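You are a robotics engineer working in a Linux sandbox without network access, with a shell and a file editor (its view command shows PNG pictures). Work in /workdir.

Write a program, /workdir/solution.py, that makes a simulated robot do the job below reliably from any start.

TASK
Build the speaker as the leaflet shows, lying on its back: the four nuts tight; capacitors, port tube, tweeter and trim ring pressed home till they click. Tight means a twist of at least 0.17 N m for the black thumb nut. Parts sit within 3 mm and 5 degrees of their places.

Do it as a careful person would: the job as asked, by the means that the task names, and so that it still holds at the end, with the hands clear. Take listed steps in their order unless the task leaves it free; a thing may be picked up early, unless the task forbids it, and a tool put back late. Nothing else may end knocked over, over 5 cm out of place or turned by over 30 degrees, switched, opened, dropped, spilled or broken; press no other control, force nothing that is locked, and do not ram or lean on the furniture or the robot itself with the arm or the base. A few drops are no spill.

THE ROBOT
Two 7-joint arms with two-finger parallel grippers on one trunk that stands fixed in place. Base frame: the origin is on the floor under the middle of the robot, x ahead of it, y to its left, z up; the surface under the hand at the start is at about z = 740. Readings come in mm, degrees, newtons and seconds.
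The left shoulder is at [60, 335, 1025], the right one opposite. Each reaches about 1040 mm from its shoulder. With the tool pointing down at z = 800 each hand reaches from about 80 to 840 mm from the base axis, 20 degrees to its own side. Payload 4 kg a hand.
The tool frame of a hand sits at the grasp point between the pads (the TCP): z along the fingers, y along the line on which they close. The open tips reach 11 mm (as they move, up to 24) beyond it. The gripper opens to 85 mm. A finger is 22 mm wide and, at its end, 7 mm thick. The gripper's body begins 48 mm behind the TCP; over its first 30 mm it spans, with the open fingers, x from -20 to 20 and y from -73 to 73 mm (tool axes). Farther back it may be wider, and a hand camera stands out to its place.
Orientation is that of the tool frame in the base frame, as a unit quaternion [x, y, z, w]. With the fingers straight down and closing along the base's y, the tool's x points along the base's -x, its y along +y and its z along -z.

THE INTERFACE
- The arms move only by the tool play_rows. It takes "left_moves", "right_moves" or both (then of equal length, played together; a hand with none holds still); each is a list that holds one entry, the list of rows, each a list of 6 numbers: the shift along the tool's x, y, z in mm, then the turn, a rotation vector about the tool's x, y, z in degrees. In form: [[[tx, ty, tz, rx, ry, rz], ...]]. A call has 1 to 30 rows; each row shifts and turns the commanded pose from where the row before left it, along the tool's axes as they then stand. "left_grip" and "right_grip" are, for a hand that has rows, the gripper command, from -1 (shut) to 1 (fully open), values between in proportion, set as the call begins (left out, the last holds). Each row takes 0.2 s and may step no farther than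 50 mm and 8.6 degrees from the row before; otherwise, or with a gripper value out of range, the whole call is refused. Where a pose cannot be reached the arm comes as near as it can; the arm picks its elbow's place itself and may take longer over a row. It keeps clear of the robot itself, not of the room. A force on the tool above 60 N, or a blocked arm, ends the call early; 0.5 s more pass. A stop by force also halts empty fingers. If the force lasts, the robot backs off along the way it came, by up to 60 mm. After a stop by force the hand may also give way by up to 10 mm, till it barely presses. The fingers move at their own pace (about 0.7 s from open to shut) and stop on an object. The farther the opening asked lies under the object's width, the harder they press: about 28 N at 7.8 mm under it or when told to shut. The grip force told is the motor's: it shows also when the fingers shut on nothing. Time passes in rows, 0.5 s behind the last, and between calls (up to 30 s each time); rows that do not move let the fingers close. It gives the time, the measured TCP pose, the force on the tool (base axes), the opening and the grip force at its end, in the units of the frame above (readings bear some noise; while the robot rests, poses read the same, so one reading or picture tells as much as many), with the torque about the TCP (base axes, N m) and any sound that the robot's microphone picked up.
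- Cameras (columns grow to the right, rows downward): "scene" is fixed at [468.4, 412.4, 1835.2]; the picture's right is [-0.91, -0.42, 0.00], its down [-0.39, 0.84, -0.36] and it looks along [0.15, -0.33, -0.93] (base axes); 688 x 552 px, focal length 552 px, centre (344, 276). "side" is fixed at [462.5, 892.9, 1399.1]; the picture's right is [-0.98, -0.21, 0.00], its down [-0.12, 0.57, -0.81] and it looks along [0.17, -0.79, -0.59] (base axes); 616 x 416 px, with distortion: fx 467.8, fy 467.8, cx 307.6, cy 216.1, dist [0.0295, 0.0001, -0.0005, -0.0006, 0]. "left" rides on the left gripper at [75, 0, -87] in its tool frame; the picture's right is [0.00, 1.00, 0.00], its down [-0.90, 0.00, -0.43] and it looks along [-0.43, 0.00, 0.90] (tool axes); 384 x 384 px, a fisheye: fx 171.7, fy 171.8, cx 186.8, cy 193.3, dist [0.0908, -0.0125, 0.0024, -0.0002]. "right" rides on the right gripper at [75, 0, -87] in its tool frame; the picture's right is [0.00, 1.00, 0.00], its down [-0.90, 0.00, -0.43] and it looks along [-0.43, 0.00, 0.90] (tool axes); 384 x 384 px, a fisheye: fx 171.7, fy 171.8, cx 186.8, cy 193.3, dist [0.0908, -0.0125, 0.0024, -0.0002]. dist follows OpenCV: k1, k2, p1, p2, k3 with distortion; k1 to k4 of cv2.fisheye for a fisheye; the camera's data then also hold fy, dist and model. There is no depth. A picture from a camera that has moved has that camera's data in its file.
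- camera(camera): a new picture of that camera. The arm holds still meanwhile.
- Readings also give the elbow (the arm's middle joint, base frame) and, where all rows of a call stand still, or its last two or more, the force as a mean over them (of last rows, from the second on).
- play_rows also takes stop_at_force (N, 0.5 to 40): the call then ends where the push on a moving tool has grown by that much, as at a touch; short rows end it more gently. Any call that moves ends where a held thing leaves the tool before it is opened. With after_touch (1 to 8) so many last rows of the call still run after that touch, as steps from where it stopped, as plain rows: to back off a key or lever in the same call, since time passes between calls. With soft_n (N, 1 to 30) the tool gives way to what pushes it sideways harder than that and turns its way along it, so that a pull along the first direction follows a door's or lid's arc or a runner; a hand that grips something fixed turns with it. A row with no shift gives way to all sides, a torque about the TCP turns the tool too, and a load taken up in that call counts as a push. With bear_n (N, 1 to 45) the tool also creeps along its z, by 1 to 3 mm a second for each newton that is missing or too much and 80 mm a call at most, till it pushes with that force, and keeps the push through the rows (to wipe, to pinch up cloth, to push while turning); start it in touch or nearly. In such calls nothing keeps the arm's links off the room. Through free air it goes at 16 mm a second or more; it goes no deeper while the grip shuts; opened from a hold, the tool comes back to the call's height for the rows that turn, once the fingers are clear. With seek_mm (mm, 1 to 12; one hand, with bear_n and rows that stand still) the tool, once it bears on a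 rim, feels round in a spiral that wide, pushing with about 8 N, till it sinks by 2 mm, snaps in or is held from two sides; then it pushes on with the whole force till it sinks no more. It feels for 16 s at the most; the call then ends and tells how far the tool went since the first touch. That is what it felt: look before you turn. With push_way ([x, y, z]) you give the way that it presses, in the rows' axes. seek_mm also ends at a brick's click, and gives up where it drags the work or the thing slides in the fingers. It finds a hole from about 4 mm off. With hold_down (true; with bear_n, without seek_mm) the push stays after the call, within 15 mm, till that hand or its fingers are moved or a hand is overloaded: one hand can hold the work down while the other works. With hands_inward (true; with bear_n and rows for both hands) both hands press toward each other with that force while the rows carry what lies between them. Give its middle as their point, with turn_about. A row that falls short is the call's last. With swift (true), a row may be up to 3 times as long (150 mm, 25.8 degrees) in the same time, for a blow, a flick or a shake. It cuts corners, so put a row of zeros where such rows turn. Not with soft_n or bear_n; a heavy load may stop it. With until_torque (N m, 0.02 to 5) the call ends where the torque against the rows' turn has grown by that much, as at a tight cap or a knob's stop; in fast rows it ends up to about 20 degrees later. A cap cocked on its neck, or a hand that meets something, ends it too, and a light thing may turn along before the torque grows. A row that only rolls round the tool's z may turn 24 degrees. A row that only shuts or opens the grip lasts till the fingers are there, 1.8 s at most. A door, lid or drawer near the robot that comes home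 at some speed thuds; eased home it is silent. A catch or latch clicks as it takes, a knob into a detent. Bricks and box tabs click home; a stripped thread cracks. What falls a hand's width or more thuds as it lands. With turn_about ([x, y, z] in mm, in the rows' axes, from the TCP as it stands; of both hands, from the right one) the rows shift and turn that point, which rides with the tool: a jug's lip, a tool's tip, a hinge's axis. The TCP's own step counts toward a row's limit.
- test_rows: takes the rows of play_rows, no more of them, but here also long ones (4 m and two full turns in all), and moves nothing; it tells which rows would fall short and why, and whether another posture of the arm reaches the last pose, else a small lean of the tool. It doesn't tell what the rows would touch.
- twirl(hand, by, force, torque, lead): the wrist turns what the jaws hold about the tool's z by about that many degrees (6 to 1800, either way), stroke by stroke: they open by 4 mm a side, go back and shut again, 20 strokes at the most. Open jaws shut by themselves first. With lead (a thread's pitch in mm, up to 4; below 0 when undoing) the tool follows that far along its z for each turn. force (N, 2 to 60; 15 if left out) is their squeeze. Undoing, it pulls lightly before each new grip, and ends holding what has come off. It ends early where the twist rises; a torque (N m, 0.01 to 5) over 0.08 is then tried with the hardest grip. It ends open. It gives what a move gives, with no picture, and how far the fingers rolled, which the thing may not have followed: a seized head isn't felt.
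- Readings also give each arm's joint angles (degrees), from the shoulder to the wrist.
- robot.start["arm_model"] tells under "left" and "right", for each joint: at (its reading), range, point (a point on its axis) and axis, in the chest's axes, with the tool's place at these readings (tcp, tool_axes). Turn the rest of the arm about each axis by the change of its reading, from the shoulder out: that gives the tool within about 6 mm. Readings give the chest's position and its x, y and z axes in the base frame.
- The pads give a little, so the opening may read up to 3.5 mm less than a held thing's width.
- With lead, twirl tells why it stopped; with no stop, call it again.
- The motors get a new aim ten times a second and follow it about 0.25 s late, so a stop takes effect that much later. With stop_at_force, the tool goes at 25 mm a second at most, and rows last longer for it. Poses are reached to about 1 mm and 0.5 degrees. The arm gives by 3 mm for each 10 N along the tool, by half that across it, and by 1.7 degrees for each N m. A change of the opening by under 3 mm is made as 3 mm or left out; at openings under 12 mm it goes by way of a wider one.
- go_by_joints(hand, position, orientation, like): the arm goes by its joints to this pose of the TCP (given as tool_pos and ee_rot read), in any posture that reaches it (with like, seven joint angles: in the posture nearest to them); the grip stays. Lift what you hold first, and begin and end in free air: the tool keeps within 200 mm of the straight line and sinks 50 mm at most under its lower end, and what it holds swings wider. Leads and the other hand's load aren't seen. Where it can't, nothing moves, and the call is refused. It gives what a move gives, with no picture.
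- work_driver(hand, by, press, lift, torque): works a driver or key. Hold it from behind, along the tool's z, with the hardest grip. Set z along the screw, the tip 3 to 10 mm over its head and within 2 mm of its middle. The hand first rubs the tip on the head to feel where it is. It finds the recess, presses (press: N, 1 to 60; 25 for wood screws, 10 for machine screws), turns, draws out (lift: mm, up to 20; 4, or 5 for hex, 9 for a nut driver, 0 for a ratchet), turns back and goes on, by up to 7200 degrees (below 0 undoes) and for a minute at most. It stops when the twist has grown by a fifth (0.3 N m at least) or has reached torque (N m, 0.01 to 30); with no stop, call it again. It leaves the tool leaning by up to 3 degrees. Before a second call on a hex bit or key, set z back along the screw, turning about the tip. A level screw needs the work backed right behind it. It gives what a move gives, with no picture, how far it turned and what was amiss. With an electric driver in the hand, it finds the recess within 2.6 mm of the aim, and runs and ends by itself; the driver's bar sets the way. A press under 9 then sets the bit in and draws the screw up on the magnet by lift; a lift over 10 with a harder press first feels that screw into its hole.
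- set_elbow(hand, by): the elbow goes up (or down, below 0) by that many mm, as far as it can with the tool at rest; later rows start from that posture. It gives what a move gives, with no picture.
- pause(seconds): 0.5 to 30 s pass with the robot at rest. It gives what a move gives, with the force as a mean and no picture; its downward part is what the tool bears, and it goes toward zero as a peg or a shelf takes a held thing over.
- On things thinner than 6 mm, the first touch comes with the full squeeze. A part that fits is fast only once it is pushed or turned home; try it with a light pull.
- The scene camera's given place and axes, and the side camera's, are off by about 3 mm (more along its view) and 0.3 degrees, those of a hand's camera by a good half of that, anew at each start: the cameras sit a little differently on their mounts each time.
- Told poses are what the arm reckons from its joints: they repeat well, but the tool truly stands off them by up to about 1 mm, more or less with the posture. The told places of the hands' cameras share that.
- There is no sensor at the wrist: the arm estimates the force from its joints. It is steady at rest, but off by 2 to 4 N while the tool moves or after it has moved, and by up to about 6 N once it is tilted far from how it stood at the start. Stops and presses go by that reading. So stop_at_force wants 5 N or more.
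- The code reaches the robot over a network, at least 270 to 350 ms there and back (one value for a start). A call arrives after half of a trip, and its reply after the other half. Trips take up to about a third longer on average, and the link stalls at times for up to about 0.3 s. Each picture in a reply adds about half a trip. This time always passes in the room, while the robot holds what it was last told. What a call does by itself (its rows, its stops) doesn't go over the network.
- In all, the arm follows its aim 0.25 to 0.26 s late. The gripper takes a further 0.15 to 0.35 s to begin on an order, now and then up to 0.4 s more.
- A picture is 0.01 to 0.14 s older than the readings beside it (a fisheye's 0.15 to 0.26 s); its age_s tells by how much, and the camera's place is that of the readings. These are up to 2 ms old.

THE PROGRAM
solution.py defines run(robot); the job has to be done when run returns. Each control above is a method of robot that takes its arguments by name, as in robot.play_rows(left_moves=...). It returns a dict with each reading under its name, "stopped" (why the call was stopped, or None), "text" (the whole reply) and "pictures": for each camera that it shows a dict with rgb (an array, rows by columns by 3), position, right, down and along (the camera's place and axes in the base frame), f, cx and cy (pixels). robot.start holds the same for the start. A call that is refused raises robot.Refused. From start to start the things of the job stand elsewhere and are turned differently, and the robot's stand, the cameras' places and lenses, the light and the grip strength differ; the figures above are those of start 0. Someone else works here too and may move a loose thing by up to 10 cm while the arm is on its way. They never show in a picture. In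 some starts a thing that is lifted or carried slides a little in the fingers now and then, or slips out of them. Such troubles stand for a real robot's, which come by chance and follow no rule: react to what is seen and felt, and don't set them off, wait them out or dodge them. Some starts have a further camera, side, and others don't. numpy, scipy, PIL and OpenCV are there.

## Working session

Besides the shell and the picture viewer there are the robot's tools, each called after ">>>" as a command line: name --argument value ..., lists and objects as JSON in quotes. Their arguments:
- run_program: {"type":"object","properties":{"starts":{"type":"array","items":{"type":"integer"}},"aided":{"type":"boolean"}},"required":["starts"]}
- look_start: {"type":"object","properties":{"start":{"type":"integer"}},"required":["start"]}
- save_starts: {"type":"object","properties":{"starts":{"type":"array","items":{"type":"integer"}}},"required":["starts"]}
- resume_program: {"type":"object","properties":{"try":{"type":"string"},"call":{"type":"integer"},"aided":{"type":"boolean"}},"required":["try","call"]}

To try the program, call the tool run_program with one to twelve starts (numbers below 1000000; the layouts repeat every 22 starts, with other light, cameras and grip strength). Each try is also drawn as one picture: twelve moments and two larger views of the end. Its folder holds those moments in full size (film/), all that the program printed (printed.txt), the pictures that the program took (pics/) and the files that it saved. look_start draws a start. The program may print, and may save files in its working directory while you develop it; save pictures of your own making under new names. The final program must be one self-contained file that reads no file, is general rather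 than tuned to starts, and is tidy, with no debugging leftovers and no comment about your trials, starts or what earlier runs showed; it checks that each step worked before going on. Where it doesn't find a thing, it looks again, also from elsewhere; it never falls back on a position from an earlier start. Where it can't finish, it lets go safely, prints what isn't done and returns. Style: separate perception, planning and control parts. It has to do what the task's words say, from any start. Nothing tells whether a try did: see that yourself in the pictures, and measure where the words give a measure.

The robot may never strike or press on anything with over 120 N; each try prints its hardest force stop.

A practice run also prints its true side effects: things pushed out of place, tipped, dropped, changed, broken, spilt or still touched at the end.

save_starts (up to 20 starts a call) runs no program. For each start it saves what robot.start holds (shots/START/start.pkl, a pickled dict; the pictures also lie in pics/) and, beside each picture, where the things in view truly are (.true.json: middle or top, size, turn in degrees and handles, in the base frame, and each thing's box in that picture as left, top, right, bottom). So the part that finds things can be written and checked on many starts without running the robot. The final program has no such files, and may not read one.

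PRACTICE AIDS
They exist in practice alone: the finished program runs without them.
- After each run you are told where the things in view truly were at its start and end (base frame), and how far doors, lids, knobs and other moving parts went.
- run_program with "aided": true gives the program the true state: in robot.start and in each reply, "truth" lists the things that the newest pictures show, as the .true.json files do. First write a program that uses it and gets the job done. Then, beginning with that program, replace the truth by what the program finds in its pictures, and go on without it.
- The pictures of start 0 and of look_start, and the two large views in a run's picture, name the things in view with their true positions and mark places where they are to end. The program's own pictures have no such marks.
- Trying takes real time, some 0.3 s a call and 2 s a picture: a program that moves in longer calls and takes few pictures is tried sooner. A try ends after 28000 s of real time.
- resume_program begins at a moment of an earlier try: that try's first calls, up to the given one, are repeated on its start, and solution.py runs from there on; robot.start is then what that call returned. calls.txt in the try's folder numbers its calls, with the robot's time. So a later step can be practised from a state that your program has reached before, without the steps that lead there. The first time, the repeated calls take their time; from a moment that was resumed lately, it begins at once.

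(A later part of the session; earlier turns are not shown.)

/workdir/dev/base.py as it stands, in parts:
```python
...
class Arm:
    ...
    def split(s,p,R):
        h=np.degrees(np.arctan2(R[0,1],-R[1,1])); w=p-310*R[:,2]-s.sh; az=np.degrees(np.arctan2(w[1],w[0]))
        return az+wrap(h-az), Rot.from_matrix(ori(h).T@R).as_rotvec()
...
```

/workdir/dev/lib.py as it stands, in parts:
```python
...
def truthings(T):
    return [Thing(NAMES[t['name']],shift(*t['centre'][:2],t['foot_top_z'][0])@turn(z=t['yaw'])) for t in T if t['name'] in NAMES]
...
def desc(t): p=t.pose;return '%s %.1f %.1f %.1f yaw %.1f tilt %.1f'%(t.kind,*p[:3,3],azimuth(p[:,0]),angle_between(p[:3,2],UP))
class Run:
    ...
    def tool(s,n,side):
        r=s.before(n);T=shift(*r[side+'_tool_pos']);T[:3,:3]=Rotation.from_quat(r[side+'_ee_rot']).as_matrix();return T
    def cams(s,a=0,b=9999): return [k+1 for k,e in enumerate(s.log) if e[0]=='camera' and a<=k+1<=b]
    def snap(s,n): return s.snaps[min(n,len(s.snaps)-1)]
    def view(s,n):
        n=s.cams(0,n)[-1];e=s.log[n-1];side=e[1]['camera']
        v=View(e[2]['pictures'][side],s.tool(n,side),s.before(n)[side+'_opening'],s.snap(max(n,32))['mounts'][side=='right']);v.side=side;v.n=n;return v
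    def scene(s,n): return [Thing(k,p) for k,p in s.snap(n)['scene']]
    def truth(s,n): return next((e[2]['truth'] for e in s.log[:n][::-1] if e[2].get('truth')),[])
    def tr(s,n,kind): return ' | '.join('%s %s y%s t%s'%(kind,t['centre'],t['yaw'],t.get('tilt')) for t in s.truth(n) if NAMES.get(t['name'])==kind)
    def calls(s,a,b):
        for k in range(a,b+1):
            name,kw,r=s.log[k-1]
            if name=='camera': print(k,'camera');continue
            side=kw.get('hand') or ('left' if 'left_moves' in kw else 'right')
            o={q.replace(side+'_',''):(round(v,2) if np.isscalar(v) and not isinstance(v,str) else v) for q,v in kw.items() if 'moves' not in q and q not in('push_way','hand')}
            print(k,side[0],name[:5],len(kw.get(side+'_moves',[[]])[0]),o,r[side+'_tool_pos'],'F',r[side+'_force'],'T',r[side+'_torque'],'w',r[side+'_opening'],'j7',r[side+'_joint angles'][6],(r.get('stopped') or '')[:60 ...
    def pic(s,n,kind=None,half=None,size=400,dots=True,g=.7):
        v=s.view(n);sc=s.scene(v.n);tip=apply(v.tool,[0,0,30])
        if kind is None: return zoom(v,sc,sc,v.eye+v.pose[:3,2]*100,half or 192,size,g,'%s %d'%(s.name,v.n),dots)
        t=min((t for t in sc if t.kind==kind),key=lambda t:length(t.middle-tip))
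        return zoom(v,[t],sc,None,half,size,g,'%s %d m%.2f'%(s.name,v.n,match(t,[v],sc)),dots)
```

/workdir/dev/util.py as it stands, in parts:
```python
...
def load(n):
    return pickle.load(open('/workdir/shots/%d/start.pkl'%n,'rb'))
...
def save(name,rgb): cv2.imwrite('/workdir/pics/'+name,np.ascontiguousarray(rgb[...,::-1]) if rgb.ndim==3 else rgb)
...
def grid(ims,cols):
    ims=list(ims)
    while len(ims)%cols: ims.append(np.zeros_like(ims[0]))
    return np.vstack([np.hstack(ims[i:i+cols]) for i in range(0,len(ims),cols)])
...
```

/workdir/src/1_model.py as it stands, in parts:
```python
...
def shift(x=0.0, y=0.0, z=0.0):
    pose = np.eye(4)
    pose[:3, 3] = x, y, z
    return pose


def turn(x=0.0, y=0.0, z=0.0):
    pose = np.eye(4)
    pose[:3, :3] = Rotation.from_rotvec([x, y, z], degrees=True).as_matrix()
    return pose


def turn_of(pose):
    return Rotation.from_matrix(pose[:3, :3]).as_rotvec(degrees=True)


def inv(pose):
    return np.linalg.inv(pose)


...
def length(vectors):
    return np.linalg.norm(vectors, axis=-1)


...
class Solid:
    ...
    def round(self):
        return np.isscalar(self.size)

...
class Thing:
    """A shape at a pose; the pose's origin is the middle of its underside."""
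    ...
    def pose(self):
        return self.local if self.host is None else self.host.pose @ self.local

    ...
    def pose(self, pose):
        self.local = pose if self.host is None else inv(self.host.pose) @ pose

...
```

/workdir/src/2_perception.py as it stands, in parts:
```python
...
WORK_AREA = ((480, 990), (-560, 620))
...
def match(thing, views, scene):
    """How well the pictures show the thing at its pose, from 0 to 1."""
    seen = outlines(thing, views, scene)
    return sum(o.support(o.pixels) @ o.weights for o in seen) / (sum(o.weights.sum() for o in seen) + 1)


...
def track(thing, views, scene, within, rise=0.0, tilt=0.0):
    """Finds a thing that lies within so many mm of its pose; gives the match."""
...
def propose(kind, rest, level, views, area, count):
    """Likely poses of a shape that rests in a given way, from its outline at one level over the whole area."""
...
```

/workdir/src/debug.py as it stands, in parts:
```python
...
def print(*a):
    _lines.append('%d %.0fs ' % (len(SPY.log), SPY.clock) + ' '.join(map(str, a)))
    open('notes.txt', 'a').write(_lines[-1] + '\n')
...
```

View /workdir/pics/a.png

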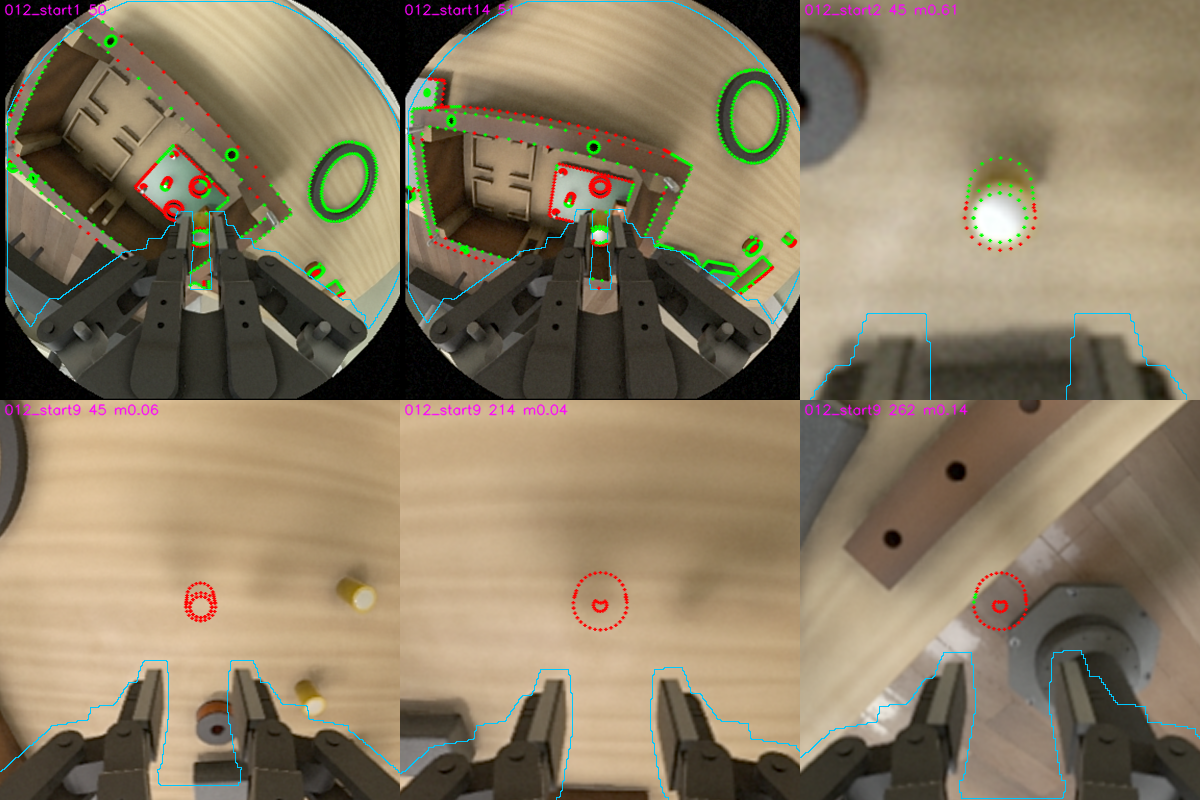

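```bash
cd /workdir/dev; cat > a.py <<'E'
from lib import *
from util import truth
R={n:Run('012_start%d'%n) for n in (0,1,2,4,9,14)}
for n,r in R.items():
    T=truthings(truth(n));sc=r.scene(30)
    print(n,[desc(t)[:26] for t in sc if t.kind in('nut','capacitor','ring','port','tweeter','woofer') and min([length(t.middle-o.middle) for o in T if o.kind==t.kind]+[99])>4])
save('a.png',grid([R[n].pic(c,size=500) for n in(9,4) for c in R[n].cams()[:3]],3))
E
python3 a.py
```

```text
0 ['ring 817.5 -224.4 740.0 ya', 'tweeter 778.0 386.3 740.0 ', 'port 646.1 294.7 740.0 yaw', 'nut 530.5 316.5 740.0 yaw ']
1 ['ring 797.8 -202.9 740.0 ya', 'tweeter 799.2 445.9 740.0 ', 'port 791.1 370.6 740.0 yaw', 'nut 534.0 315.1 740.0 yaw ', 'nut 524.6 216.4 740.0 yaw ']
2 ['ring 804.8 -189.2 740.0 ya', 'tweeter 786.3 391.8 740.0 ', 'port 894.9 418.9 740.0 yaw', 'nut 526.9 325.5 740.0 yaw ', 'nut 519.7 262.3 740.0 yaw ']
4 ['ring 861.4 -74.2 740.0 yaw', 'tweeter 788.0 467.8 740.0 ', 'port 767.2 362.1 740.0 yaw']
9 ['ring 865.6 -92.8 740.0 yaw', 'tweeter 797.5 469.9 740.0 ', 'port 854.5 380.7 740.0 yaw', 'nut 529.5 327.5 740.0 yaw ', 'nut 522.3 193.1 740.0 yaw ', 'nut 677.6 -269.9 740.0 yaw', 'nut 657.7 252.9 740.0 yaw ']
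14 ['ring 836.1 -150.3 740.0 ya', 'tweeter 787.3 409.6 740.0 ', 'port 929.9 369.0 740.0 yaw', 'nut 536.4 317.6 740.0 yaw ', 'nut 536.5 253.5 740.0 yaw ']
```

View /workdir/pics/a.png

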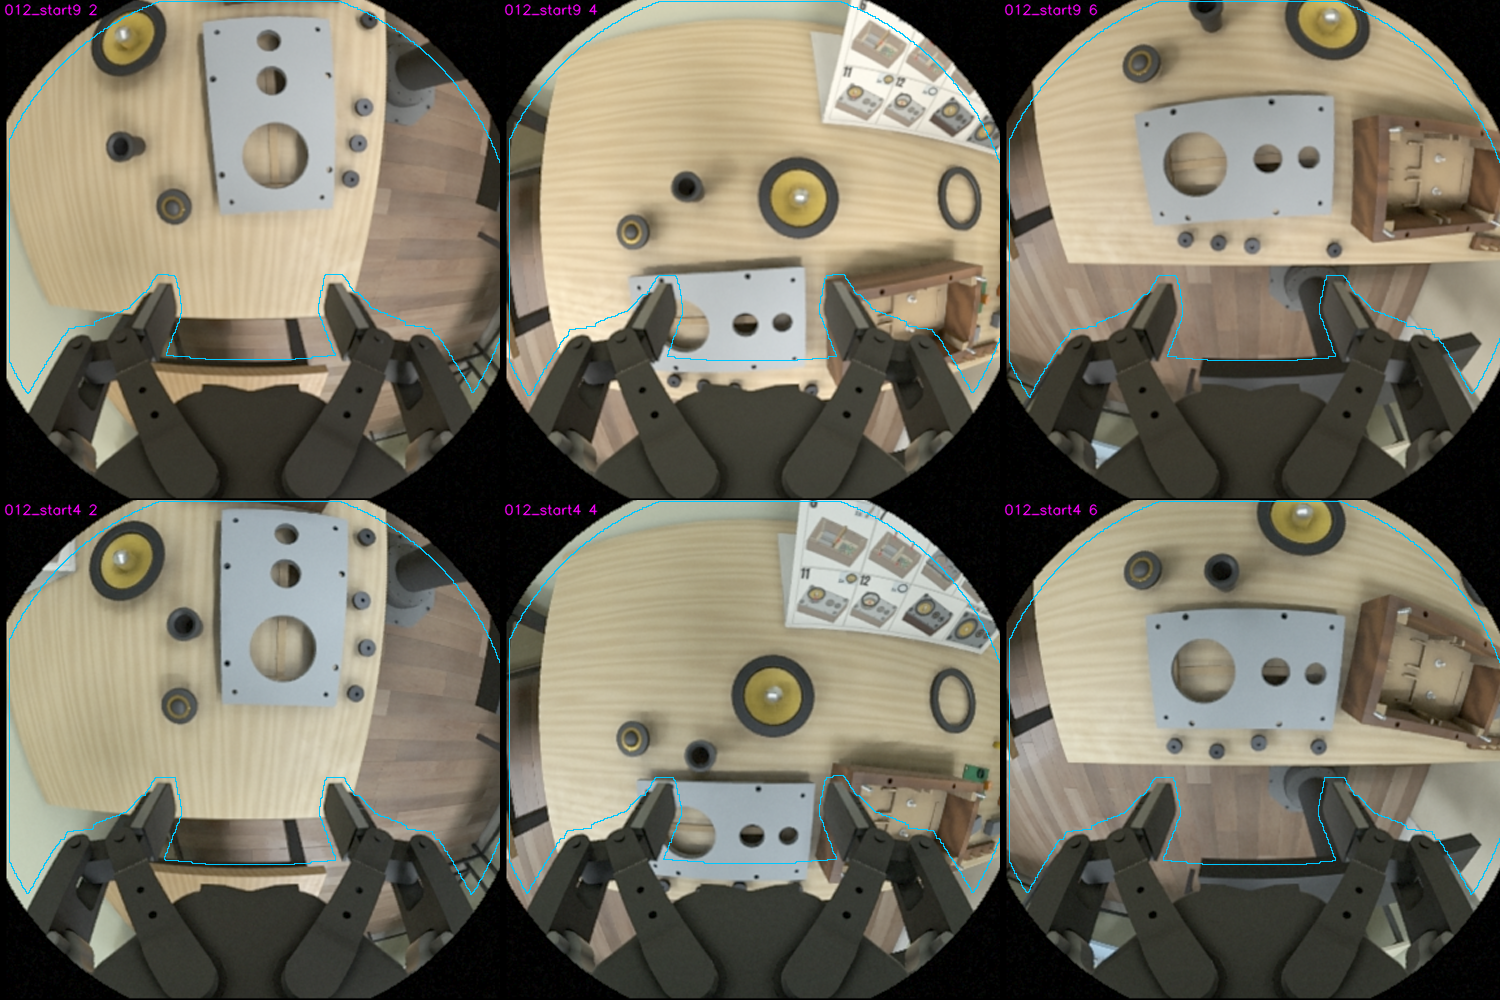

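```bash
cd /workdir/dev; cat > a.py <<'E'
from lib import *
r=Run('012_start9');V=[r.view(c) for c in r.cams()[:6]];sc=[t for t in r.scene(30) if t.kind!='nut']
print([desc(t) for t in sc if t.kind in('coil','capacitor')])
for s,p in propose('nut',shift(z=740),753,V,WORK_AREA,14):
    t=Thing('nut',p);print('%.2f'%s,p[:2,3],'%.2f'%track(t,V,sc,3),t.pose[:2,3],[round(float(match(t,[v],sc)),2) for v in V])
r=Run('012_start0');V0=[r.view(c) for c in r.cams()[:6]];sc=[t for t in r.scene(30) if t.kind not in('port','stand')]
for s,p in propose('port',shift(z=740),794,V0,WORK_AREA,5):
    t=Thing('port',p);print('%.2f'%s,p[:2,3],'%.2f'%track(t,V0,sc,3),t.pose[:2,3],[round(float(match(t,[v],sc)),2) for v in V0])
for n in (0,1,2,4,9,14):
    r=Run('012_start%d'%n);print(n,[(m[:3,3],turn_of(m)) for m in r.snap(32)['mounts']],desc(r.scene(30)[0]),r.tr(30,'cabinet'))
M=pickle.load(open('mounts.pkl','rb'))
for n in (1,2,4,9,14): print(n,[(M[n,s][:3,3],turn_of(M[n,s])) for s in('left','right')])
r=Run('012_start9');r.calls(1,8);print([r.log[c-1][2]['pictures']['left']['age_s'] for c in (2,4,6)])
E
python3 a.py
```

```text
['coil 676.9 -269.2 740.0 yaw 0.0 tilt 0.0', 'capacitor 702.8 -333.8 740.0 yaw 0.0 tilt 0.0', 'capacitor 765.9 -255.0 740.0 yaw 0.0 tilt 0.0']
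1.11 [ 676.5 -269. ] 0.51 [ 677.6  -269.93] [0.0, 0.0, 0.0, 0.39, 0.47, 0.47]
1.10 [535.5 380.5] 0.00 [538.5 381.5] [0.0, 0.0, 0.0, 0.0, 0.0, 0.0]
1.08 [543.  431.5] 0.00 [545.  431.5] [0.0, 0.0, 0.0, 0.0, 0.0, 0.0]
1.05 [531. 328.] 0.86 [529.5  327.53] [0.84, 0.0, 0.85, 0.0, 0.0, 0.0]
0.86 [525. 196.] 0.70 [522.32 193.1 ] [0.66, 0.0, 0.75, 0.0, 0.52, 0.58]
0.77 [661.5 251.5] 0.00 [661.5 251.5] [0.0, 0.0, 0.0, 0.0, 0.0, 0.0]
0.72 [804. 478.] 0.00 [804. 478.] [0.0, 0.0, 0.0, 0.0, 0.0, 0.0]
0.61 [850.5 379. ] 0.00 [853.5 382. ] [0.0, 0.0, 0.0, 0.0, 0.0, 0.0]
0.54 [ 690. -170.] 0.44 [ 688.4  -167.67] [0.0, 0.21, 0.0, 0.0, 0.0, 0.47]
0.52 [649.5 304. ] 0.00 [649.5 304. ] [0.0, 0.0, 0.0, 0.0, 0.0, 0.0]
0.51 [ 646.5 -168.5] 0.42 [ 644.91 -166.16] [0.0, 0.37, 0.0, 0.0, 0.0, 0.41]
0.46 [ 606. -314.] 0.00 [ 606. -314.] [0.0, 0.0, 0.0, 0.0, 0.0, 0.0]
0.45 [ 603.  -261.5] 0.00 [ 606.  -264.5] [0.0, 0.0, 0.0, 0.0, 0.0, 0.0]
0.44 [874.5 388. ] 0.64 [873.51 387.04] [0.0, 0.64, 0.0, 0.0, 0.0, 0.0]
1.27 [879.  425.5] 0.80 [879.07 426.11] [0.81, 0.76, 0.61, 0.0, 0.0, 0.0]
0.78 [775.5 383.5] 0.82 [773.95 383.17] [0.77, 0.78, 0.75, 0.0, 0.0, 0.0]
0.67 [649.5 299.5] 0.35 [646.13 294.74] [0.26, 0.32, 0.43, 0.0, 0.0, 0.0]
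0.54 [ 600. -284.] 0.34 [ 601.36 -281.38] [0.0, 0.18, 0.0, 0.3, 0.28, 0.41]
0.53 [ 603. -254.] 0.30 [ 604.04 -258.83] [0.0, 0.3, 0.0, 0.34, 0.21, 0.29]
0 [(array([ 0.93,  3.  , -2.68]), array([-0.07, -0.19, -0.12])), (array([-0.85, -1.17,  2.97]), array([-0.23,  0.02,  0.02]))] cabinet 639.2 46.2 740.0 yaw -89.7 tilt 0.0 cabinet [640.0, 45.0, 787.0] y-90.0 t0
1 [(array([-0.75, -1.4 , -1.34]), array([ 0.03, -0.21, -0.1 ])), (array([-0.16, -0.68,  0.95]), array([-0.13, -0.17, -0.08]))] cabinet 654.9 31.6 740.0 yaw -97.5 tilt 0.0 cabinet [655.0, 32.0, 787.0] y-97.0 t0
2 [(array([-0.46,  0.72,  2.53]), array([ 0.  , -0.14, -0.08])), (array([ 0.93, -0.48,  0.92]), array([-0.13,  0.05, -0.  ]))] cabinet 596.1 73.1 740.0 yaw -86.3 tilt 0.0 cabinet [596.0, 74.0, 787.0] y-86.0 t0
4 [(array([ 0.57, -0.34, -0.2 ]), array([-0.09,  0.05, -0.01])), (array([0.92, 0.01, 0.85]), array([-0.14,  0.04,  0.02]))] cabinet 656.3 52.7 740.0 yaw -96.4 tilt 0.0 cabinet [656.0, 53.0, 787.0] y-96.0 t0
9 [(array([ 0.28, -0.47, -1.29]), array([-0.18,  0.01,  0.01])), (array([-0.9 , -1.73, -0.13]), array([0.03, 0.18, 0.11]))] cabinet 657.5 47.1 740.0 yaw -83.8 tilt 0.0 cabinet [658.0, 47.0, 787.0] y-84.0 t0
14 [(array([-0.09, -1.12, -1.46]), array([-0.27,  0.01, -0.  ])), (array([0.51, 0.76, 3.39]), array([-0.24, -0.04, -0.02]))] cabinet 644.4 65.9 740.0 yaw -82.9 tilt 0.0 cabinet [644.0, 65.0, 787.0] y-83.0 t0
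1 [(array([-0.98, -1.52, -1.41]), array([ 0.02, -0.17, -0.07])), (array([ 0.05, -0.83,  0.82]), array([-0.19, -0.23, -0.11]))]
2 [(array([-0.68,  0.68,  2.45]), array([ 0.02, -0.11, -0.05])), (array([ 0.93, -0.26,  0.77]), array([-0.09,  0.05,  0.01]))]
4 [(array([ 0.84,  0.  , -0.23]), array([-0.01, -0.04, -0.03])), (array([1.  , 0.13, 0.83]), array([-0.11, -0.01, -0.02]))]
9 [(array([-0.02, -0.17, -1.11]), array([-0.11,  0.08,  0.03])), (array([-0.4 , -1.74, -0.17]), array([-0.  ,  0.07,  0.05]))]
14 [(array([ 0.27, -1.09, -1.38]), array([-0.28, -0.09, -0.05])), (array([1.28, 0.46, 3.34]), array([-0.27, -0.21, -0.11]))]
1 l play_ 14 {'grip': 1.0} [690.0, 470.0, 980.1] F [-0.9, -0.5, 0.9] T [0.03, 0.01, 0.0] w 85.0 j7 95.8  
2 camera
3 l play_ 14 {'grip': 1.0} [760.4, 299.6, 960.5] F [0.2, 0.7, 1.1] T [-0.04, 0.23, -0.02] w 85.0 j7 -5.8  
4 camera
5 l play_ 6 {'grip': 1.0} [599.9, 330.4, 978.9] F [0.7, 0.4, 2.1] T [-0.04, 0.17, 0.02] w 85.0 j7 -2.3  
6 camera
7 r play_ 14 {'grip': 1.0} [689.9, -469.8, 979.6] F [-0.7, 0.8, -0.7] T [-0.16, -0.07, -0.02] w 85.0 j7 95.7  
8 camera
[0.22, 0.218, 0.226]
```

```bash
cd /workdir/dev; for n in 2 4 9 14; do grep -A7 "STEP 6" ../runs/012_start$n/notes.txt | cut -d' ' -f1,3- | tr '\n' ';' | cut -c1-330; echo; done; cat > a.py <<'E'
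from lib import *
R={n:Run('012_start%d'%n) for n in (0,1,2,4,9,14)}
R[2].calls(117,128);R[14].calls(122,128)
save('a.png',grid([R[2].pic(120,None,130),R[2].pic(125,None,130),R[2].pic(130,None,130),R[14].pic(123,None,130),R[14].pic(129,None,130),R[0].pic(106,None,130)],3))
E
python3 a.py
```

```text
113 STEP 6 brace;122   touch gap 25.8 entry 24.0 off [0.17 0.09];123   not in 18.8;127   touch gap 24.8 entry 24.0 off [-0.18  0.02];128   not in 7.2;132   touch gap 23.1 entry 24.0 off [-1.03 -0.18];133   not in 5.1;134 the brace would not go in;

112 STEP 6 brace;122   touch gap 29.6 entry 24.0 off [0.6  0.54];123   not in 2.4;127   touch gap 11.0 entry 24.0 off [2.09 0.06];128   not in 3.7;132   touch gap 10.4 entry 24.0 off [1.09 0.05];136   seated brace 0.41 [1.2 3.1 0. ] [-0.   0.  -0.9] False;136 STEP 7 dowel;

107 STEP 6 brace;116   touch gap 26.4 entry 24.0 off [0.43 0.78];120   seated brace 0.87 [ 1.3  0.4 -0. ] [-0.   0.  -0.3] False;120 STEP 7 dowel;130   touch gap -0.3 entry 10.5 off [-0.25  0.02];133   seated dowel 0.7 [-0.1  0.2  0. ] [ 0.  0. -0.] False;133 STEP 8 dowel;142   touch gap -1.0 entry 10.5 off [-0.66 -0.2 ];

116 STEP 6 brace;126   touch gap 30.4 entry 24.0 off [0.97 0.04];127   not in 7.9;131   touch gap 17.4 entry 24.0 off [1.94 0.05];132   not in 7.3;136   touch gap 24.5 entry 24.0 off [ 0.79 -0.39];137   not in 3.1;138 the brace would not go in;

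117 r play_ 8 {'stop_at_force': 7} [601.2, -379.7, 770.0] F [-1.2, 0.8, 2.5] T [-0.34, -0.11, 0.09] w 27.9 j7 -11.9  
118 r play_ 1 {'grip': -1.0} [601.0, -379.3, 770.2] F [0.1, 0.7, 1.5] T [-0.32, -0.01, 0.1] w 12.1 j7 -12.6  
119 r play_ 19 {} [592.8, 71.0, 857.5] F [0.5, -1.6, 2.0] T [0.13, 0.31, 0.08] w 12.1 j7 -40.2  
120 camera
121 r play_ 3 {} [592.4, 71.6, 838.4] F [-1.0, -0.7, 0.4] T [0.02, -0.05, 0.15] w 12.1 j7 -40.1  
122 r play_ 11 {'stop_at_force': 5} [592.4, 71.4, 835.9] F [-0.6, -0.8, 1.6] T [-0.04, 0.21, 0.24] w 12.1 j7 -40.6 stopped in row 4 (right hand): the force on the tool changed 
123 r play_ 2 {'bear_n': 10, 'seek_mm': 3} [593.5, 71.5, 829.1] F [-0.6, -0.4, 1.6] T [-0.05, 0.13, 0.22] w 12.1 j7 -38.9 stopped in row 2 (right hand): it sank and bears again, or i 
124 r play_ 3 {} [593.7, 71.6, 844.7] F [-0.5, -1.4, 0.4] T [0.29, 0.02, 0.03] w 12.1 j7 -38.7  
125 camera
126 r play_ 3 {} [592.1, 71.2, 838.9] F [0.9, 0.1, 2.6] T [-0.04, 0.22, 0.0] w 12.1 j7 -40.1  
127 r play_ 11 {'stop_at_force': 5} [591.9, 71.1, 834.9] F [0.4, -0.6, -0.5] T [0.09, 0.15, 0.0] w 12.1 j7 -40.2 stopped in row 4 (right hand): the force on the tool changed 
128 r play_ 2 {'bear_n': 10, 'seek_mm': 3} [590.8, 70.2, 817.6] F [-0.5, 0.0, 1.9] T [-0.07, 0.17, 0.27] w 12.1 j7 -35.6 stopped in row 2 (right hand): it sank and bears again, or i 
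122 r play_ 19 {} [641.5, 63.4, 858.3] F [0.2, -0.1, 2.6] T [0.08, 0.11, 0.06] w 12.0 j7 -26.2  
123 camera
124 r play_ 4 {} [640.0, 63.2, 842.4] F [-1.0, -1.4, 5.3] T [0.24, -0.59, 0.11] w 12.0 j7 -26.3  
125 r play_ 3 {} [640.1, 63.8, 839.7] F [-0.7, -1.7, 9.3] T [0.14, -0.31, 0.18] w 12.0 j7 -26.2  
126 r play_ 12 {'stop_at_force': 5} [639.9, 62.9, 839.8] F [0.1, -0.8, 1.3] T [0.05, -0.11, 0.14] w 12.0 j7 -25.7 stopped in row 4 (right hand): the force on the tool changed 
127 r play_ 2 {'bear_n': 10, 'seek_mm': 3} [641.2, 61.3, 816.0] F [1.5, -0.3, 1.0] T [0.12, -0.13, 0.1] w 12.0 j7 -29.3 stopped in row 2 (right hand): it sank and bears again, or i 
128 r play_ 3 {} [641.4, 61.7, 842.6] F [0.5, -1.2, -0.5] T [0.13, -0.15, 0.06] w 12.0 j7 -29.1  
```

View /workdir/pics/a.png

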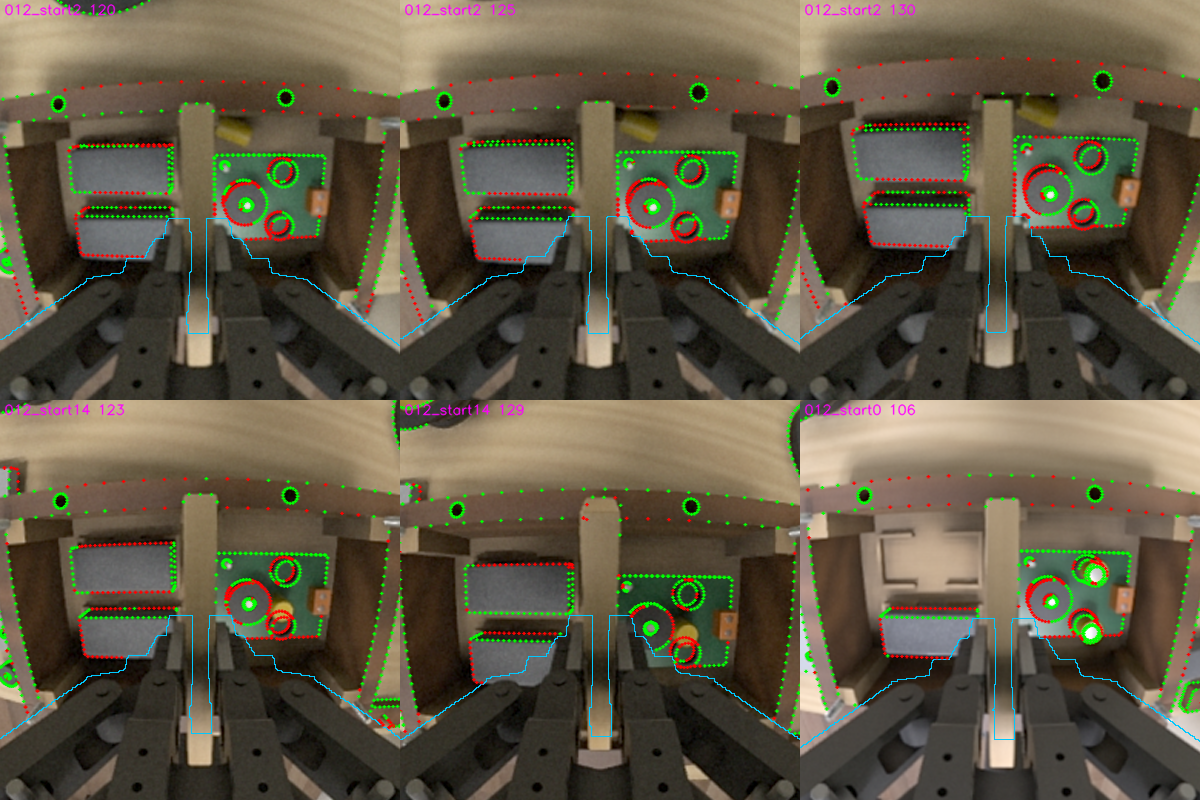

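```bash
cd /workdir/dev; cat > a.py <<'E'
from lib import *
r=Run('012_start1')
for side,a,b in (('right',7,49),('right',124,150)):
    cmd=r.tool(a-1,side)
    for k in range(a,b):
        name,kw,rep=r.log[k-1]
        if side+'_moves' not in kw: continue
        p0=cmd
        for row in kw[side+'_moves'][0]: cmd=cmd@shift(*row[:3])@turn(*row[3:])
        T=r.tool(k,side)
        print(k,len(kw[side+'_moves'][0]),'d',(cmd-p0)[:3,3].round(0),'err',(T-cmd)[:3,3].round(1),turn_of(T@inv(cmd)).round(1),'F',rep[side+'_force'],'S' if rep['stopped'] else '', 'saf' if 'stop_at_force' in kw else '')
        if rep['stopped']: cmd=T
    print()
E
python3 a.py
```

```text
7 14 d [ 191. -254.  -47.] err [-0.3  0.2 -0.2] [-0.1 -0.1  0. ] F [-1.1, 0.7, 0.7]  
9 14 d [ 70. 170. -20.] err [-0.2  0.5  0.8] [ 0.2 -0.1 -0.1] F [-0.5, 0.1, -1.6]  
11 6 d [-160.  -30.   20.] err [-0.5  0.5  0.1] [-0.1  0.   0.1] F [0.1, 0.1, -0.1]  
13 6 d [-130. -110.  -20.] err [-0.5  0.2  0.1] [-0.2 -0.   0. ] F [-0.2, -0.2, 1.4]  
23 14 d [176. 467. -74.] err [-0.5  0.6 -0.1] [-0.   0.1  0.1] F [-1.1, 0.0, 0.6]  
25 12 d [-0. -0. -0.] err [-0.8  0.5  0.1] [0.2 0.  0.1] F [0.7, 0.7, 0.1]  
27 12 d [ 0. -0. -0.] err [-0.6  0.4  0.3] [-0.  -0.   0.1] F [-0.5, -0.1, 0.0]  
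29 12 d [-0.  0. -0.] err [-0.5  1.2  0.4] [ 0.1 -0.3  0. ] F [0.1, 0.1, 0.4]  
31 15 d [  16. -206.  -66.] err [-1.1  0.6 -0.3] [ 0.1 -0.1  0.1] F [-0.3, 0.6, 0.7]  
33 4 d [  7.  18. -28.] err [-1.1  0.4 -0.3] [ 0.1  0.  -0.1] F [-0.7, -0.6, 0.3]  
34 6 d [  0.   0. -23.] err [-0.6  0.2  0.4] [ 0.2  0.1 -0.1] F [-1.2, 0.1, 0.0]  saf
35 1 d [0. 0. 0.] err [-0.7  0.2  0.6] [ 0.2  0.1 -0.1] F [-1.2, -0.1, 0.5]  
36 13 d [-19. 154.  88.] err [-0.7  1.2  0.8] [ 0.1  0.1 -0. ] F [0.4, -0.2, -0.7]  
38 5 d [ -0.  -0. -58.] err [-0.9  0.9  0.6] [ 0.3 -0.1 -0. ] F [0.2, -0.8, -0.7]  
40 7 d [ -0.   0. -19.] err [-0.4  1.1  2.8] [ 0.4  0.1 -0.1] F [-0.4, -0.3, 3.8]  saf
41 1 d [0. 0. 0.] err [-0.5  0.8  1.8] [ 0.   0.1 -0.1] F [-0.4, -0.2, 2.8]  
42 3 d [ 1. -0. 46.] err [-0.5  0.3  0.3] [ 0.3 -0.1 -0. ] F [0.3, 0.0, -0.7]  
44 13 d [  48. -290.   -2.] err [-0.9  1.  -0.1] [ 0.2  0.  -0.1] F [-0.7, 0.6, -0.4]  
46 4 d [ 20.  -2. -29.] err [-0.6  0.7 -0.4] [ 0.1  0.1 -0.2] F [-0.2, 1.3, 0.9]  
47 5 d [ -0.   0. -20.] err [-0.8  0.8 -1.1] [ 0.   0.1 -0.3] F [-0.4, 0.5, 1.4]  saf
48 1 d [0. 0. 0.] err [-0.8  0.7 -0.7] [ 0.   0.1 -0.3] F [-0.4, 0.5, 1.4]  

124 14 d [-182. -470.  105.] err [-1.   0.9  0.1] [-0.1  0.2 -0.1] F [-0.8, -0.3, -0.5]  
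```

```bash
cd /workdir/dev; cat > a.py <<'E'
from lib import *
r=Run('012_start1')
for a,b in((220,223),(233,246),(257,265),(287,293)):
  for k in range(a,b+1):
    name,kw,q=r.log[k-1];side=kw.get('hand') or ('left' if 'left_moves' in kw else 'right')
    if kw.get(side+'_grip',-1)>-.4: continue
    print(k,name[:5],q['clock'],q[side+'_tool_pos'],'F',q[side+'_force'],'Tz',q[side+'_torque'][2],'w',q[side+'_opening'],q[side+'_grasp_force'],'j7',q[side+'_joint angles'][6],(q['stopped'] or '')[-70:], q['text'][:230] if name=='twirl' else '')
  print(r.tr(b+2,'nut'))
E
python3 a.py; grep -n -B3 -A25 "twirl" ../runs/009_start0/solution.py | tail -50; tail -25 ../runs/009_start0/printed.txt | cut -c1-220
```

```text
220 play_ 458.2 [728.7, 132.2, 865.5] F [-0.9, -1.4, -0.5] Tz -0.05 w 23.1 31.1 j7 -118.6  
221 play_ 460.1 [729.6, 132.0, 859.7] F [-1.1, -1.0, 1.4] Tz -0.07 w 23.1 30.3 j7 -118.4 ommanded pose now lies on the row's line, as far along as the tool got 
222 play_ 468.0 [728.6, 131.2, 859.1] F [-0.3, -1.1, 0.6] Tz -0.06 w 23.1 15.9 j7 82.0 e grew by the amount asked; the commanded pose is now the measured one 
223 twirl 499.6 [728.7, 131.6, 857.6] F [0.0, -1.1, -0.3] Tz 0.06 w 35.2 0.0 j7 82.7  clock: 499.6
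left_tool_pos: [728.7, 131.6, 857.6]
left_ee_rot: [-0.625, 0.78, 0.003, 0.0]
left_force: [0.0, -1.1, -0.3]
left_mean force: [-0.14, -1.1, -0.24]
left_torque: [0.31, 0.14, 0.06]
left_opening: 35.2
left_grasp_force: 0.0
nut [729.0, 132.0, 838.0] y167.0 t0 | nut [539.0, 377.0, 747.0] y-103.0 t0
233 play_ 519.2 [604.2, 148.7, 865.4] F [-0.9, -1.2, 0.3] Tz 0.06 w 24.8 31.0 j7 -108.2  
234 play_ 521.0 [605.1, 148.4, 859.1] F [-1.4, -1.0, 0.8] Tz 0.1 w 24.5 31.0 j7 -108.4 ommanded pose now lies on the row's line, as far along as the tool got 
235 play_ 526.5 [605.2, 149.2, 857.7] F [-4.6, 0.8, -0.7] Tz 0.05 w 23.1 15.9 j7 98.0  
237 play_ 536.8 [605.0, 149.2, 856.5] F [-3.9, -0.1, 1.3] Tz 0.04 w 24.5 16.5 j7 74.7  
239 play_ 547.9 [606.2, 150.2, 855.9] F [-3.3, 1.5, -0.3] Tz 0.05 w 23.1 14.3 j7 72.6  
241 play_ 557.3 [605.9, 149.6, 855.0] F [-2.1, 0.7, 1.5] Tz -0.02 w 23.1 15.4 j7 72.6  
243 play_ 568.1 [604.9, 149.5, 854.0] F [-1.3, 1.1, 0.5] Tz 0.05 w 24.0 16.3 j7 72.3  
245 play_ 576.1 [604.4, 148.9, 854.2] F [-2.4, -1.5, 1.2] Tz -0.02 w 24.8 17.7 j7 -37.2 e grew by the amount asked; the commanded pose is now the measured one 
246 twirl 598.9 [605.3, 149.4, 852.8] F [-1.7, -0.9, 0.5] Tz 0.08 w 37.2 0.1 j7 107.5  clock: 598.9
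left_tool_pos: [605.3, 149.4, 852.8]
left_ee_rot: [-0.385, 0.923, 0.004, 0.0]
left_force: [-1.7, -0.9, 0.5]
left_mean force: [-1.54, -0.81, 0.45]
left_torque: [0.09, -0.19, 0.08]
left_opening: 37.2
left_grasp_force: 0
nut [730.0, 132.0, 838.0] y167.0 t0 | nut [605.0, 150.0, 836.0] y-78.0 t0
257 play_ 621.0 [574.0, -75.3, 859.8] F [-1.0, -1.7, 1.1] Tz 0.03 w 24.5 30.6 j7 -116.8 ommanded pose now lies on the row's line, as far along as the tool got 
258 play_ 627.5 [576.2, -74.7, 858.8] F [0.4, -0.1, -0.9] Tz -0.04 w 23.1 16.6 j7 107.3  
260 play_ 641.6 [574.5, -74.9, 858.1] F [1.4, 0.1, 3.8] Tz 0.0 w 23.1 16.8 j7 106.9  
262 play_ 653.9 [575.0, -75.0, 856.7] F [0.3, -0.9, 0.3] Tz -0.08 w 23.1 16.4 j7 107.7  
264 play_ 666.9 [574.1, -74.9, 856.1] F [-1.6, -1.4, 0.6] Tz 0.02 w 23.1 16.4 j7 -6.9 e grew by the amount asked; the commanded pose is now the measured one 
265 twirl 689.8 [574.6, -74.9, 855.1] F [-1.8, -1.7, 0.3] Tz 0.01 w 35.2 0.2 j7 163.3  clock: 689.8
left_tool_pos: [574.6, -74.9, 855.1]
left_ee_rot: [0.324, 0.946, 0.0, 0.002]
left_force: [-1.8, -1.7, 0.3]
left_mean force: [-1.94, -1.71, 0.2]
left_torque: [0.36, 0.01, 0.01]
left_opening: 35.2
left_grasp_force: 0.2

nut [730.0, 132.0, 838.0] y167.0 t0 | nut [605.0, 149.0, 836.0] y-77.0 t0
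287 play_ 742.0 [700.4, -93.4, 859.8] F [0.2, 1.7, -0.1] Tz -0.04 w 23.1 30.6 j7 129.0 ommanded pose now lies on the row's line, as far along as the tool got 
288 play_ 750.1 [700.2, -91.6, 858.8] F [1.7, 4.8, -0.6] Tz -0.01 w 23.1 16.4 j7 -137.5  
290 play_ 764.1 [699.4, -92.2, 858.0] F [0.7, 3.5, 1.5] Tz 0.15 w 24.8 17.4 j7 -112.7  
292 play_ 777.4 [699.5, -93.0, 857.3] F [0.4, 2.0, -0.1] Tz 0.08 w 23.1 16.1 j7 -25.2 e grew by the amount asked; the commanded pose is now the measured one 
293 twirl 809.9 [699.6, -92.9, 856.8] F [-0.2, 0.6, -0.5] Tz 0.01 w 35.2 0.1 j7 -28.0  clock: 809.9
left_tool_pos: [468.5, 439.7, 960.3]
left_ee_rot: [1.0, 0.002, -0.002, -0.002]
left_force: [-0.9, -1.0, 1.4]
left_mean force: [-0.93, -1.09, 1.31]
left_torque: [0.17, -0.01, 0.13]
left_opening: 32.0
left_grasp_force: 
nut [730.0, 131.0, 838.0] y167.0 t0 | nut [605.0, 148.0, 836.0] y-77.0 t0
93-            if r['stopped']: break
94-            r=L.play([[0]*6]*3+[[0,0,0,0,0,-24]]*13+[[0,0,.87,0,0,0]],grip=31);L.say('back')
95-            L.grip(19)
96:        r=L.take(robot.twirl(hand='left',by=360,force=15,torque=.25,lead=1.0));L.sync();L.say('twirl')
97-        L.dz(30);L.look('after')
98-    print('TW',time.time())
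99-    pick(L,[781,387,740+25],ori(5,15),52,70)
100-    if put(L,cab(42,0,87+3),ori(-30,15),52,26,z=900)>8: print('high');L.bear(8,seek_mm=4,rows=2)
101-    L.look('down');L.dz(-15,step=2,stop_at_force=30);L.grip(62);L.dz(40,say='up');L.look('after')
102-    print('PORT',time.time())
103-    pick(L,[879.4,425.7,740+51],ori(5,25),39,60)
104-    if put(L,cab(96,0,87+6),ori(-30,25),39,50,z=920)>8: print('high');L.bear(8,seek_mm=4,rows=2)
105-    L.look('down');L.dz(-15,step=2,stop_at_force=30);L.grip(50);L.dz(40,say='up');L.look('after')
106-    print('WOOFER',time.time())
107-    pick(L,[829.9,198.4,740+46],ori(-10,18),21,40,z=920)
108-    if put(L,cab(-55,0,87+1),ori(-25,18),21,55,z=920)>3: L.bear(10,seek_mm=4,rows=2)
109-    L.look('down');L.grip(35);L.dz(50);L.look('after')
110-    L.over([430,420,1000],ori(-90))
111-    print('RING',time.time())
112-    pick(R,[817.9,-226-52,740+5],ori(0,18),14,35)
113-    put(R,cab(-55,0,87+5)+Rz(35)@[0,-52,0],ori(35,18),14,28)
114-    R.look('down');R.grip(22);R.dz(50);R.look('after')
115-    R.over([430,-420,1000],ori(90))
116-    L.over(cab(-55,0,87+40),ori(0),grip=85);L.look('pre');L.dz(-25,step=2,stop_at_force=6);L.dz(-18,step=2,stop_at_force=30);L.look('pressed');L.dz(60,say='up');L.look('after')
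117-    print(time.time())
['heard: snap'] [28.2, 45.7, -9.3, 81.9, 16.8, 27.1, -16.2]
l move at [633.6 -44.8 853.7] err [-0.1 -0.2 12.9] [ 0.4 -0.9 -0.2] F [-6.5  5.2 15.6] w 38.8 27.3 t 546.8
l grip 50 at [633.6 -47.2 854.4] err [-0.1 -2.6 13.6] [ 0.4 -1.  -0.6] F [ 2.5 -2.3 -1. ] w 49.2 0.1 t 549.3
l up at [634.1 -45.3 880.5] err [ 0.4 -0.7 -0.3] [-0.  -0.1 -0. ] F [0.6 0.4 0.4] w 49.6 0.1 t 550.7
WOOFER 1798107126.0316534
l move at [823.2 199.9 808.4] err [0.6 0.2 0.1] [ 0.   0.3 -0.1] F [0.3 1.2 0.5] w 39.5 0.0 t 559.6
l grip 0 at [823.1 199.7 808.4] err [0.5 0.  0.1] [-0.   0.2 -0.1] F [0.  1.2 0.4] w 22.0 28.4 t 561.2
l lifted at [823.2 199.9 847.4] err [ 0.6  0.2 -0.9] [ 0.   0.3 -0.1] F [ 1.8  0.9 -4.8] w 22.0 27.5 t 563.0
want [631.7 104.3 850.4] hover err [-0.4  0.1 55.5]
l move at [632.2 104.1 850.3] err [ 0.5 -0.2  2.9] [ 0.1 -0.  -0. ] F [-0.5  1.2  0.1] w 22.0 27.6 t 577.2
l grip 35 at [631.7 104.4 850.5] err [-0.   0.1  3.1] [ 0.   0.1 -0.2] F [0.7 1.3 0.2] w 35.5 0.1 t 579.9
RING 1798107162.236661
r move at [ 810.2 -278.9  766.9] err [-0.8 -0.1 -0.5] [ 0.1 -0.1 -0.1] F [ 0.5 -0.3  0.1] w 34.8 0.1 t 594.0
r grip 0 at [ 810.1 -278.9  767.1] err [-0.9 -0.1 -0.3] [ 0.1 -0.1  0. ] F [ 0.7 -0.4  0.1] w 15.2 27.9 t 595.6
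r lifted at [ 810.4 -278.9  807.8] err [-0.3 -0.1  0.2] [ 0.1 -0.   0. ] F [1.  0.  0.7] w 15.2 28.1 t 597.4
want [661.6  53.  854.1] hover err [-0.2  0.  27.8]
   >> {'stopped': 'stopped in row 16 (right hand): FORCE'}
r move at [661.1  52.9 857.7] err [-0.5 -0.1  6.6] [0.2 0.1 0. ] F [1.1 1.3 2.4] w 15.2 27.7 t 609.8
r grip 22 at [661.   52.9 857.7] err [-0.1  0.   0. ] [0. 0. 0.] F [1.4 1.6 1.2] w 22.4 0.1 t 612.0
   >> {'stopped': 'stopped in row 11 (left hand): FORCE'}
l move at [637.8 101.4 853.2] err [-0.3 -0.1 10.8] [ 0.  -0.1  0.2] F [1.5 0.6 1.7] w 85.1 0.0 t 626.0
[] [24.9, 52.2, 6.9, 61.1, -4.2, 66.9, -19.8]
l move at [639.3 105.3 850.1] err [ 1.5  3.9 14.9] [ 1.5 -0.6  0.3] F [-5.4  4.1 19.7] w 86.8 2.3 t 628.6
l up at [638.7 101.8 895.7] err [0.9 0.4 0.5] [-0.2 -0.  -0. ] F [ 0.9  0.2 -0.3] w 85.1 0.0 t 630.8
1798107230.2442844
```

```bash
cd /workdir/dev; cat > a.py <<'E'
from lib import *
r=Run('012_start1')
for k in (223,246,265,293):
    q=r.log[k-1][2];print({a:b for a,b in q.items() if not a.startswith(('left','right','chest','text','pict','truth','clock'))})
print(r.log[221][2]['stopped']); print(r.log[220][2]['stopped'])
print([k for k in r.log[222][2]])
print([l for l in r.log[222][2]['text'].split('\n') if not l.startswith(('left','right','chest'))])
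E
python3 a.py | cut -c1-500; sed -n 84,93p ../runs/009_start0/solution.py; grep -h -E "turn|twirl|twist" ../runs/009_start0/printed.txt ../runs/008_start0/printed.txt| cut -c1-200 | tail -14
```

```text
{'stopped': None, 'fingers rolled': 360.0, 'strokes': 3}
{'stopped': None, 'fingers rolled': 360.0, 'strokes': 3}
{'stopped': None, 'fingers rolled': 360.0, 'strokes': 3}
{'stopped': None, 'fingers rolled': 360.0, 'strokes': 4}
stopped in row 14 (left hand): the torque grew by the amount asked; the commanded pose is now the measured one
stopped in row 5 (left hand): the force on the tool changed by as much as was asked; the commanded pose now lies on the row's line, as far along as the tool got
['stopped', 'text', 'clock', 'left_tool_pos', 'left_ee_rot', 'left_force', 'left_mean force', 'left_torque', 'left_opening', 'left_grasp_force', 'left_joint angles', 'left_elbow', 'right_tool_pos', 'right_ee_rot', 'right_force', 'right_mean force', 'right_torque', 'right_opening', 'right_grasp_force', 'right_joint angles', 'right_elbow', 'chest position', 'chest axes', 'fingers rolled', 'strokes', 'truth', 'pictures']
['clock: 499.6', 'fingers rolled: 360.0', 'strokes: 3']
    if put(L,cab(6.75,0,76.5),ori(CY+90),39,24,z=890)>2: L.bear(12,seek_mm=4,rows=2)
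    L.look('down');L.grip(48);L.dz(50);L.look('after')
    for c,h in (((523,221),(-113,-63)),):
        print('NUT',time.time())
        pick(L,[*c,744],ori(-90),23,45)
        put(L,cab(*h,95+4),ori(140),23,6,extra=8)
        L.look('down')
        for k in range(7):
            r=L.play([[0,0,0,0,0,24]]*13,grip=19,until_torque=.2);L.say('turn %s %s'%(r['left_torque'],r['left_joint angles']))
            if r['stopped']: break
l turn [-0.2, 0.15, -0.05] [-12.6, 60.9, -68.3, 80.3, 56.9, 76.4, 114.1] at [574.3 158.2 855.5] err [ 0.2  0.3 -5. ] [ 0.   0.2 47.9] F [ 0.6  0.5 -0.4] w 23.2 11.1 t 444.7
l turn [-0.26, 0.19, -0.14] [-4.4, 49.6, -43.3, 80.9, 35.9, 63.4, 99.6] at [574.5 158.5 854.6] err [ 0.4  0.6 -5.9] [-0.3  0.1 75.6] F [1.  0.9 0.6] w 23.2 12.9 t 458.5
   >> {'stopped': 'the twist at the wrist rose to the torque asked for', 'fingers rolled': 2.0, 'strokes': 2}
l twirl at [574.5 158.6 854.4] err [0. 0. 0.] [0. 0. 0.] F [ 1.1  2.3 -0.5] w 35.1 0.0 t 470.4
l twirl at [572.3 157.1 861.7] err [0. 0. 0.] [0. 0. 0.] F [2.3 0.3 0.2] w 35.1 0.0 t 426.2
l twirl at [573.1 157.3 859.4] err [0. 0. 0.] [0. 0. 0.] F [0.6 1.6 0.7] w 35.1 0.0 t 497.2
   >> {'stopped': 'the twist at the wrist rose to the torque asked for', 'fingers rolled': 515.0, 'strokes': 5}
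l twirl at [573.1 157.8 857.7] err [0. 0. 0.] [0. 0. 0.] F [ 1.1  0.  -1.9] w 35.5 0.1 t 550.0
['fingers rolled: 515.0', 'strokes: 5', 'stopped: the twist at the wrist rose to the torque asked for']
l twirl at [697.1 161.  856.5] err [0. 0. 0.] [0. 0. 0.] F [ 0.9  0.5 -1.1] w 35.1 0.0 t 656.8
l twirl at [696.6 161.4 854.3] err [0. 0. 0.] [0. 0. 0.] F [ 1.6  0.9 -0.6] w 35.1 0.0 t 729.1
   >> {'stopped': 'the twist at the wrist rose to the torque asked for', 'fingers rolled': 335.0, 'strokes': 4}
l twirl at [697.  161.6 854.2] err [0. 0. 0.] [0. 0. 0.] F [1.2 0.8 0.2] w 35.5 0.0 t 769.0
['fingers rolled: 335.0', 'strokes: 4', 'stopped: the twist at the wrist rose to the torque asked for']
```

```bash
cd /workdir/dev; cat > a.py <<'E'
from lib import *
R={n:Run('012_start%d'%n) for n in (0,1,2,4,9,14)}
save('a.png',grid([R[2].pic(162,'dowel',70,300),R[2].pic(170,'dowel',70,300),R[2].pic(202,'dowel',70,300),R[1].pic(126,'dowel',70,300),R[1].pic(136,'dowel',70,300),R[1].pic(131,'dowel',70,300),R[0].pic(97,'pad',None,300),R[1].pic(357,'ring',None,300),R[1].pic(219,'nut',70,300),R[1].pic(225,'nut',70,300),R[1].pic(325,'port',70,300),R[1].pic(179,None,None,300)],4))
R[1].calls(70,73)
E
python3 a.py
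```

```text
70 r play_ 6 {'stop_at_force': 5} [623.5, -32.1, 795.6] F [-0.9, 1.0, 1.5] T [-0.06, -0.22, -0.02] w 15.6 j7 -6.2 stopped in row 6 (right hand): the force on the tool changed 
71 r play_ 2 {'bear_n': 26, 'seek_mm': 3} [623.4, -31.6, 788.7] F [0.3, -0.2, 1.2] T [-0.2, 0.25, -0.01] w 15.6 j7 -7.3 stopped in row 2 (right hand): it sank and bears again, or i snap
72 r play_ 1 {'grip': -0.44} [623.5, -31.5, 787.7] F [-0.2, 0.2, 1.0] T [-0.17, 0.11, -0.02] w 24.5 j7 -7.3  
73 r play_ 3 {} [624.2, -31.3, 832.1] F [0.6, -0.5, -0.1] T [0.14, 0.17, -0.03] w 24.5 j7 -7.3  
```

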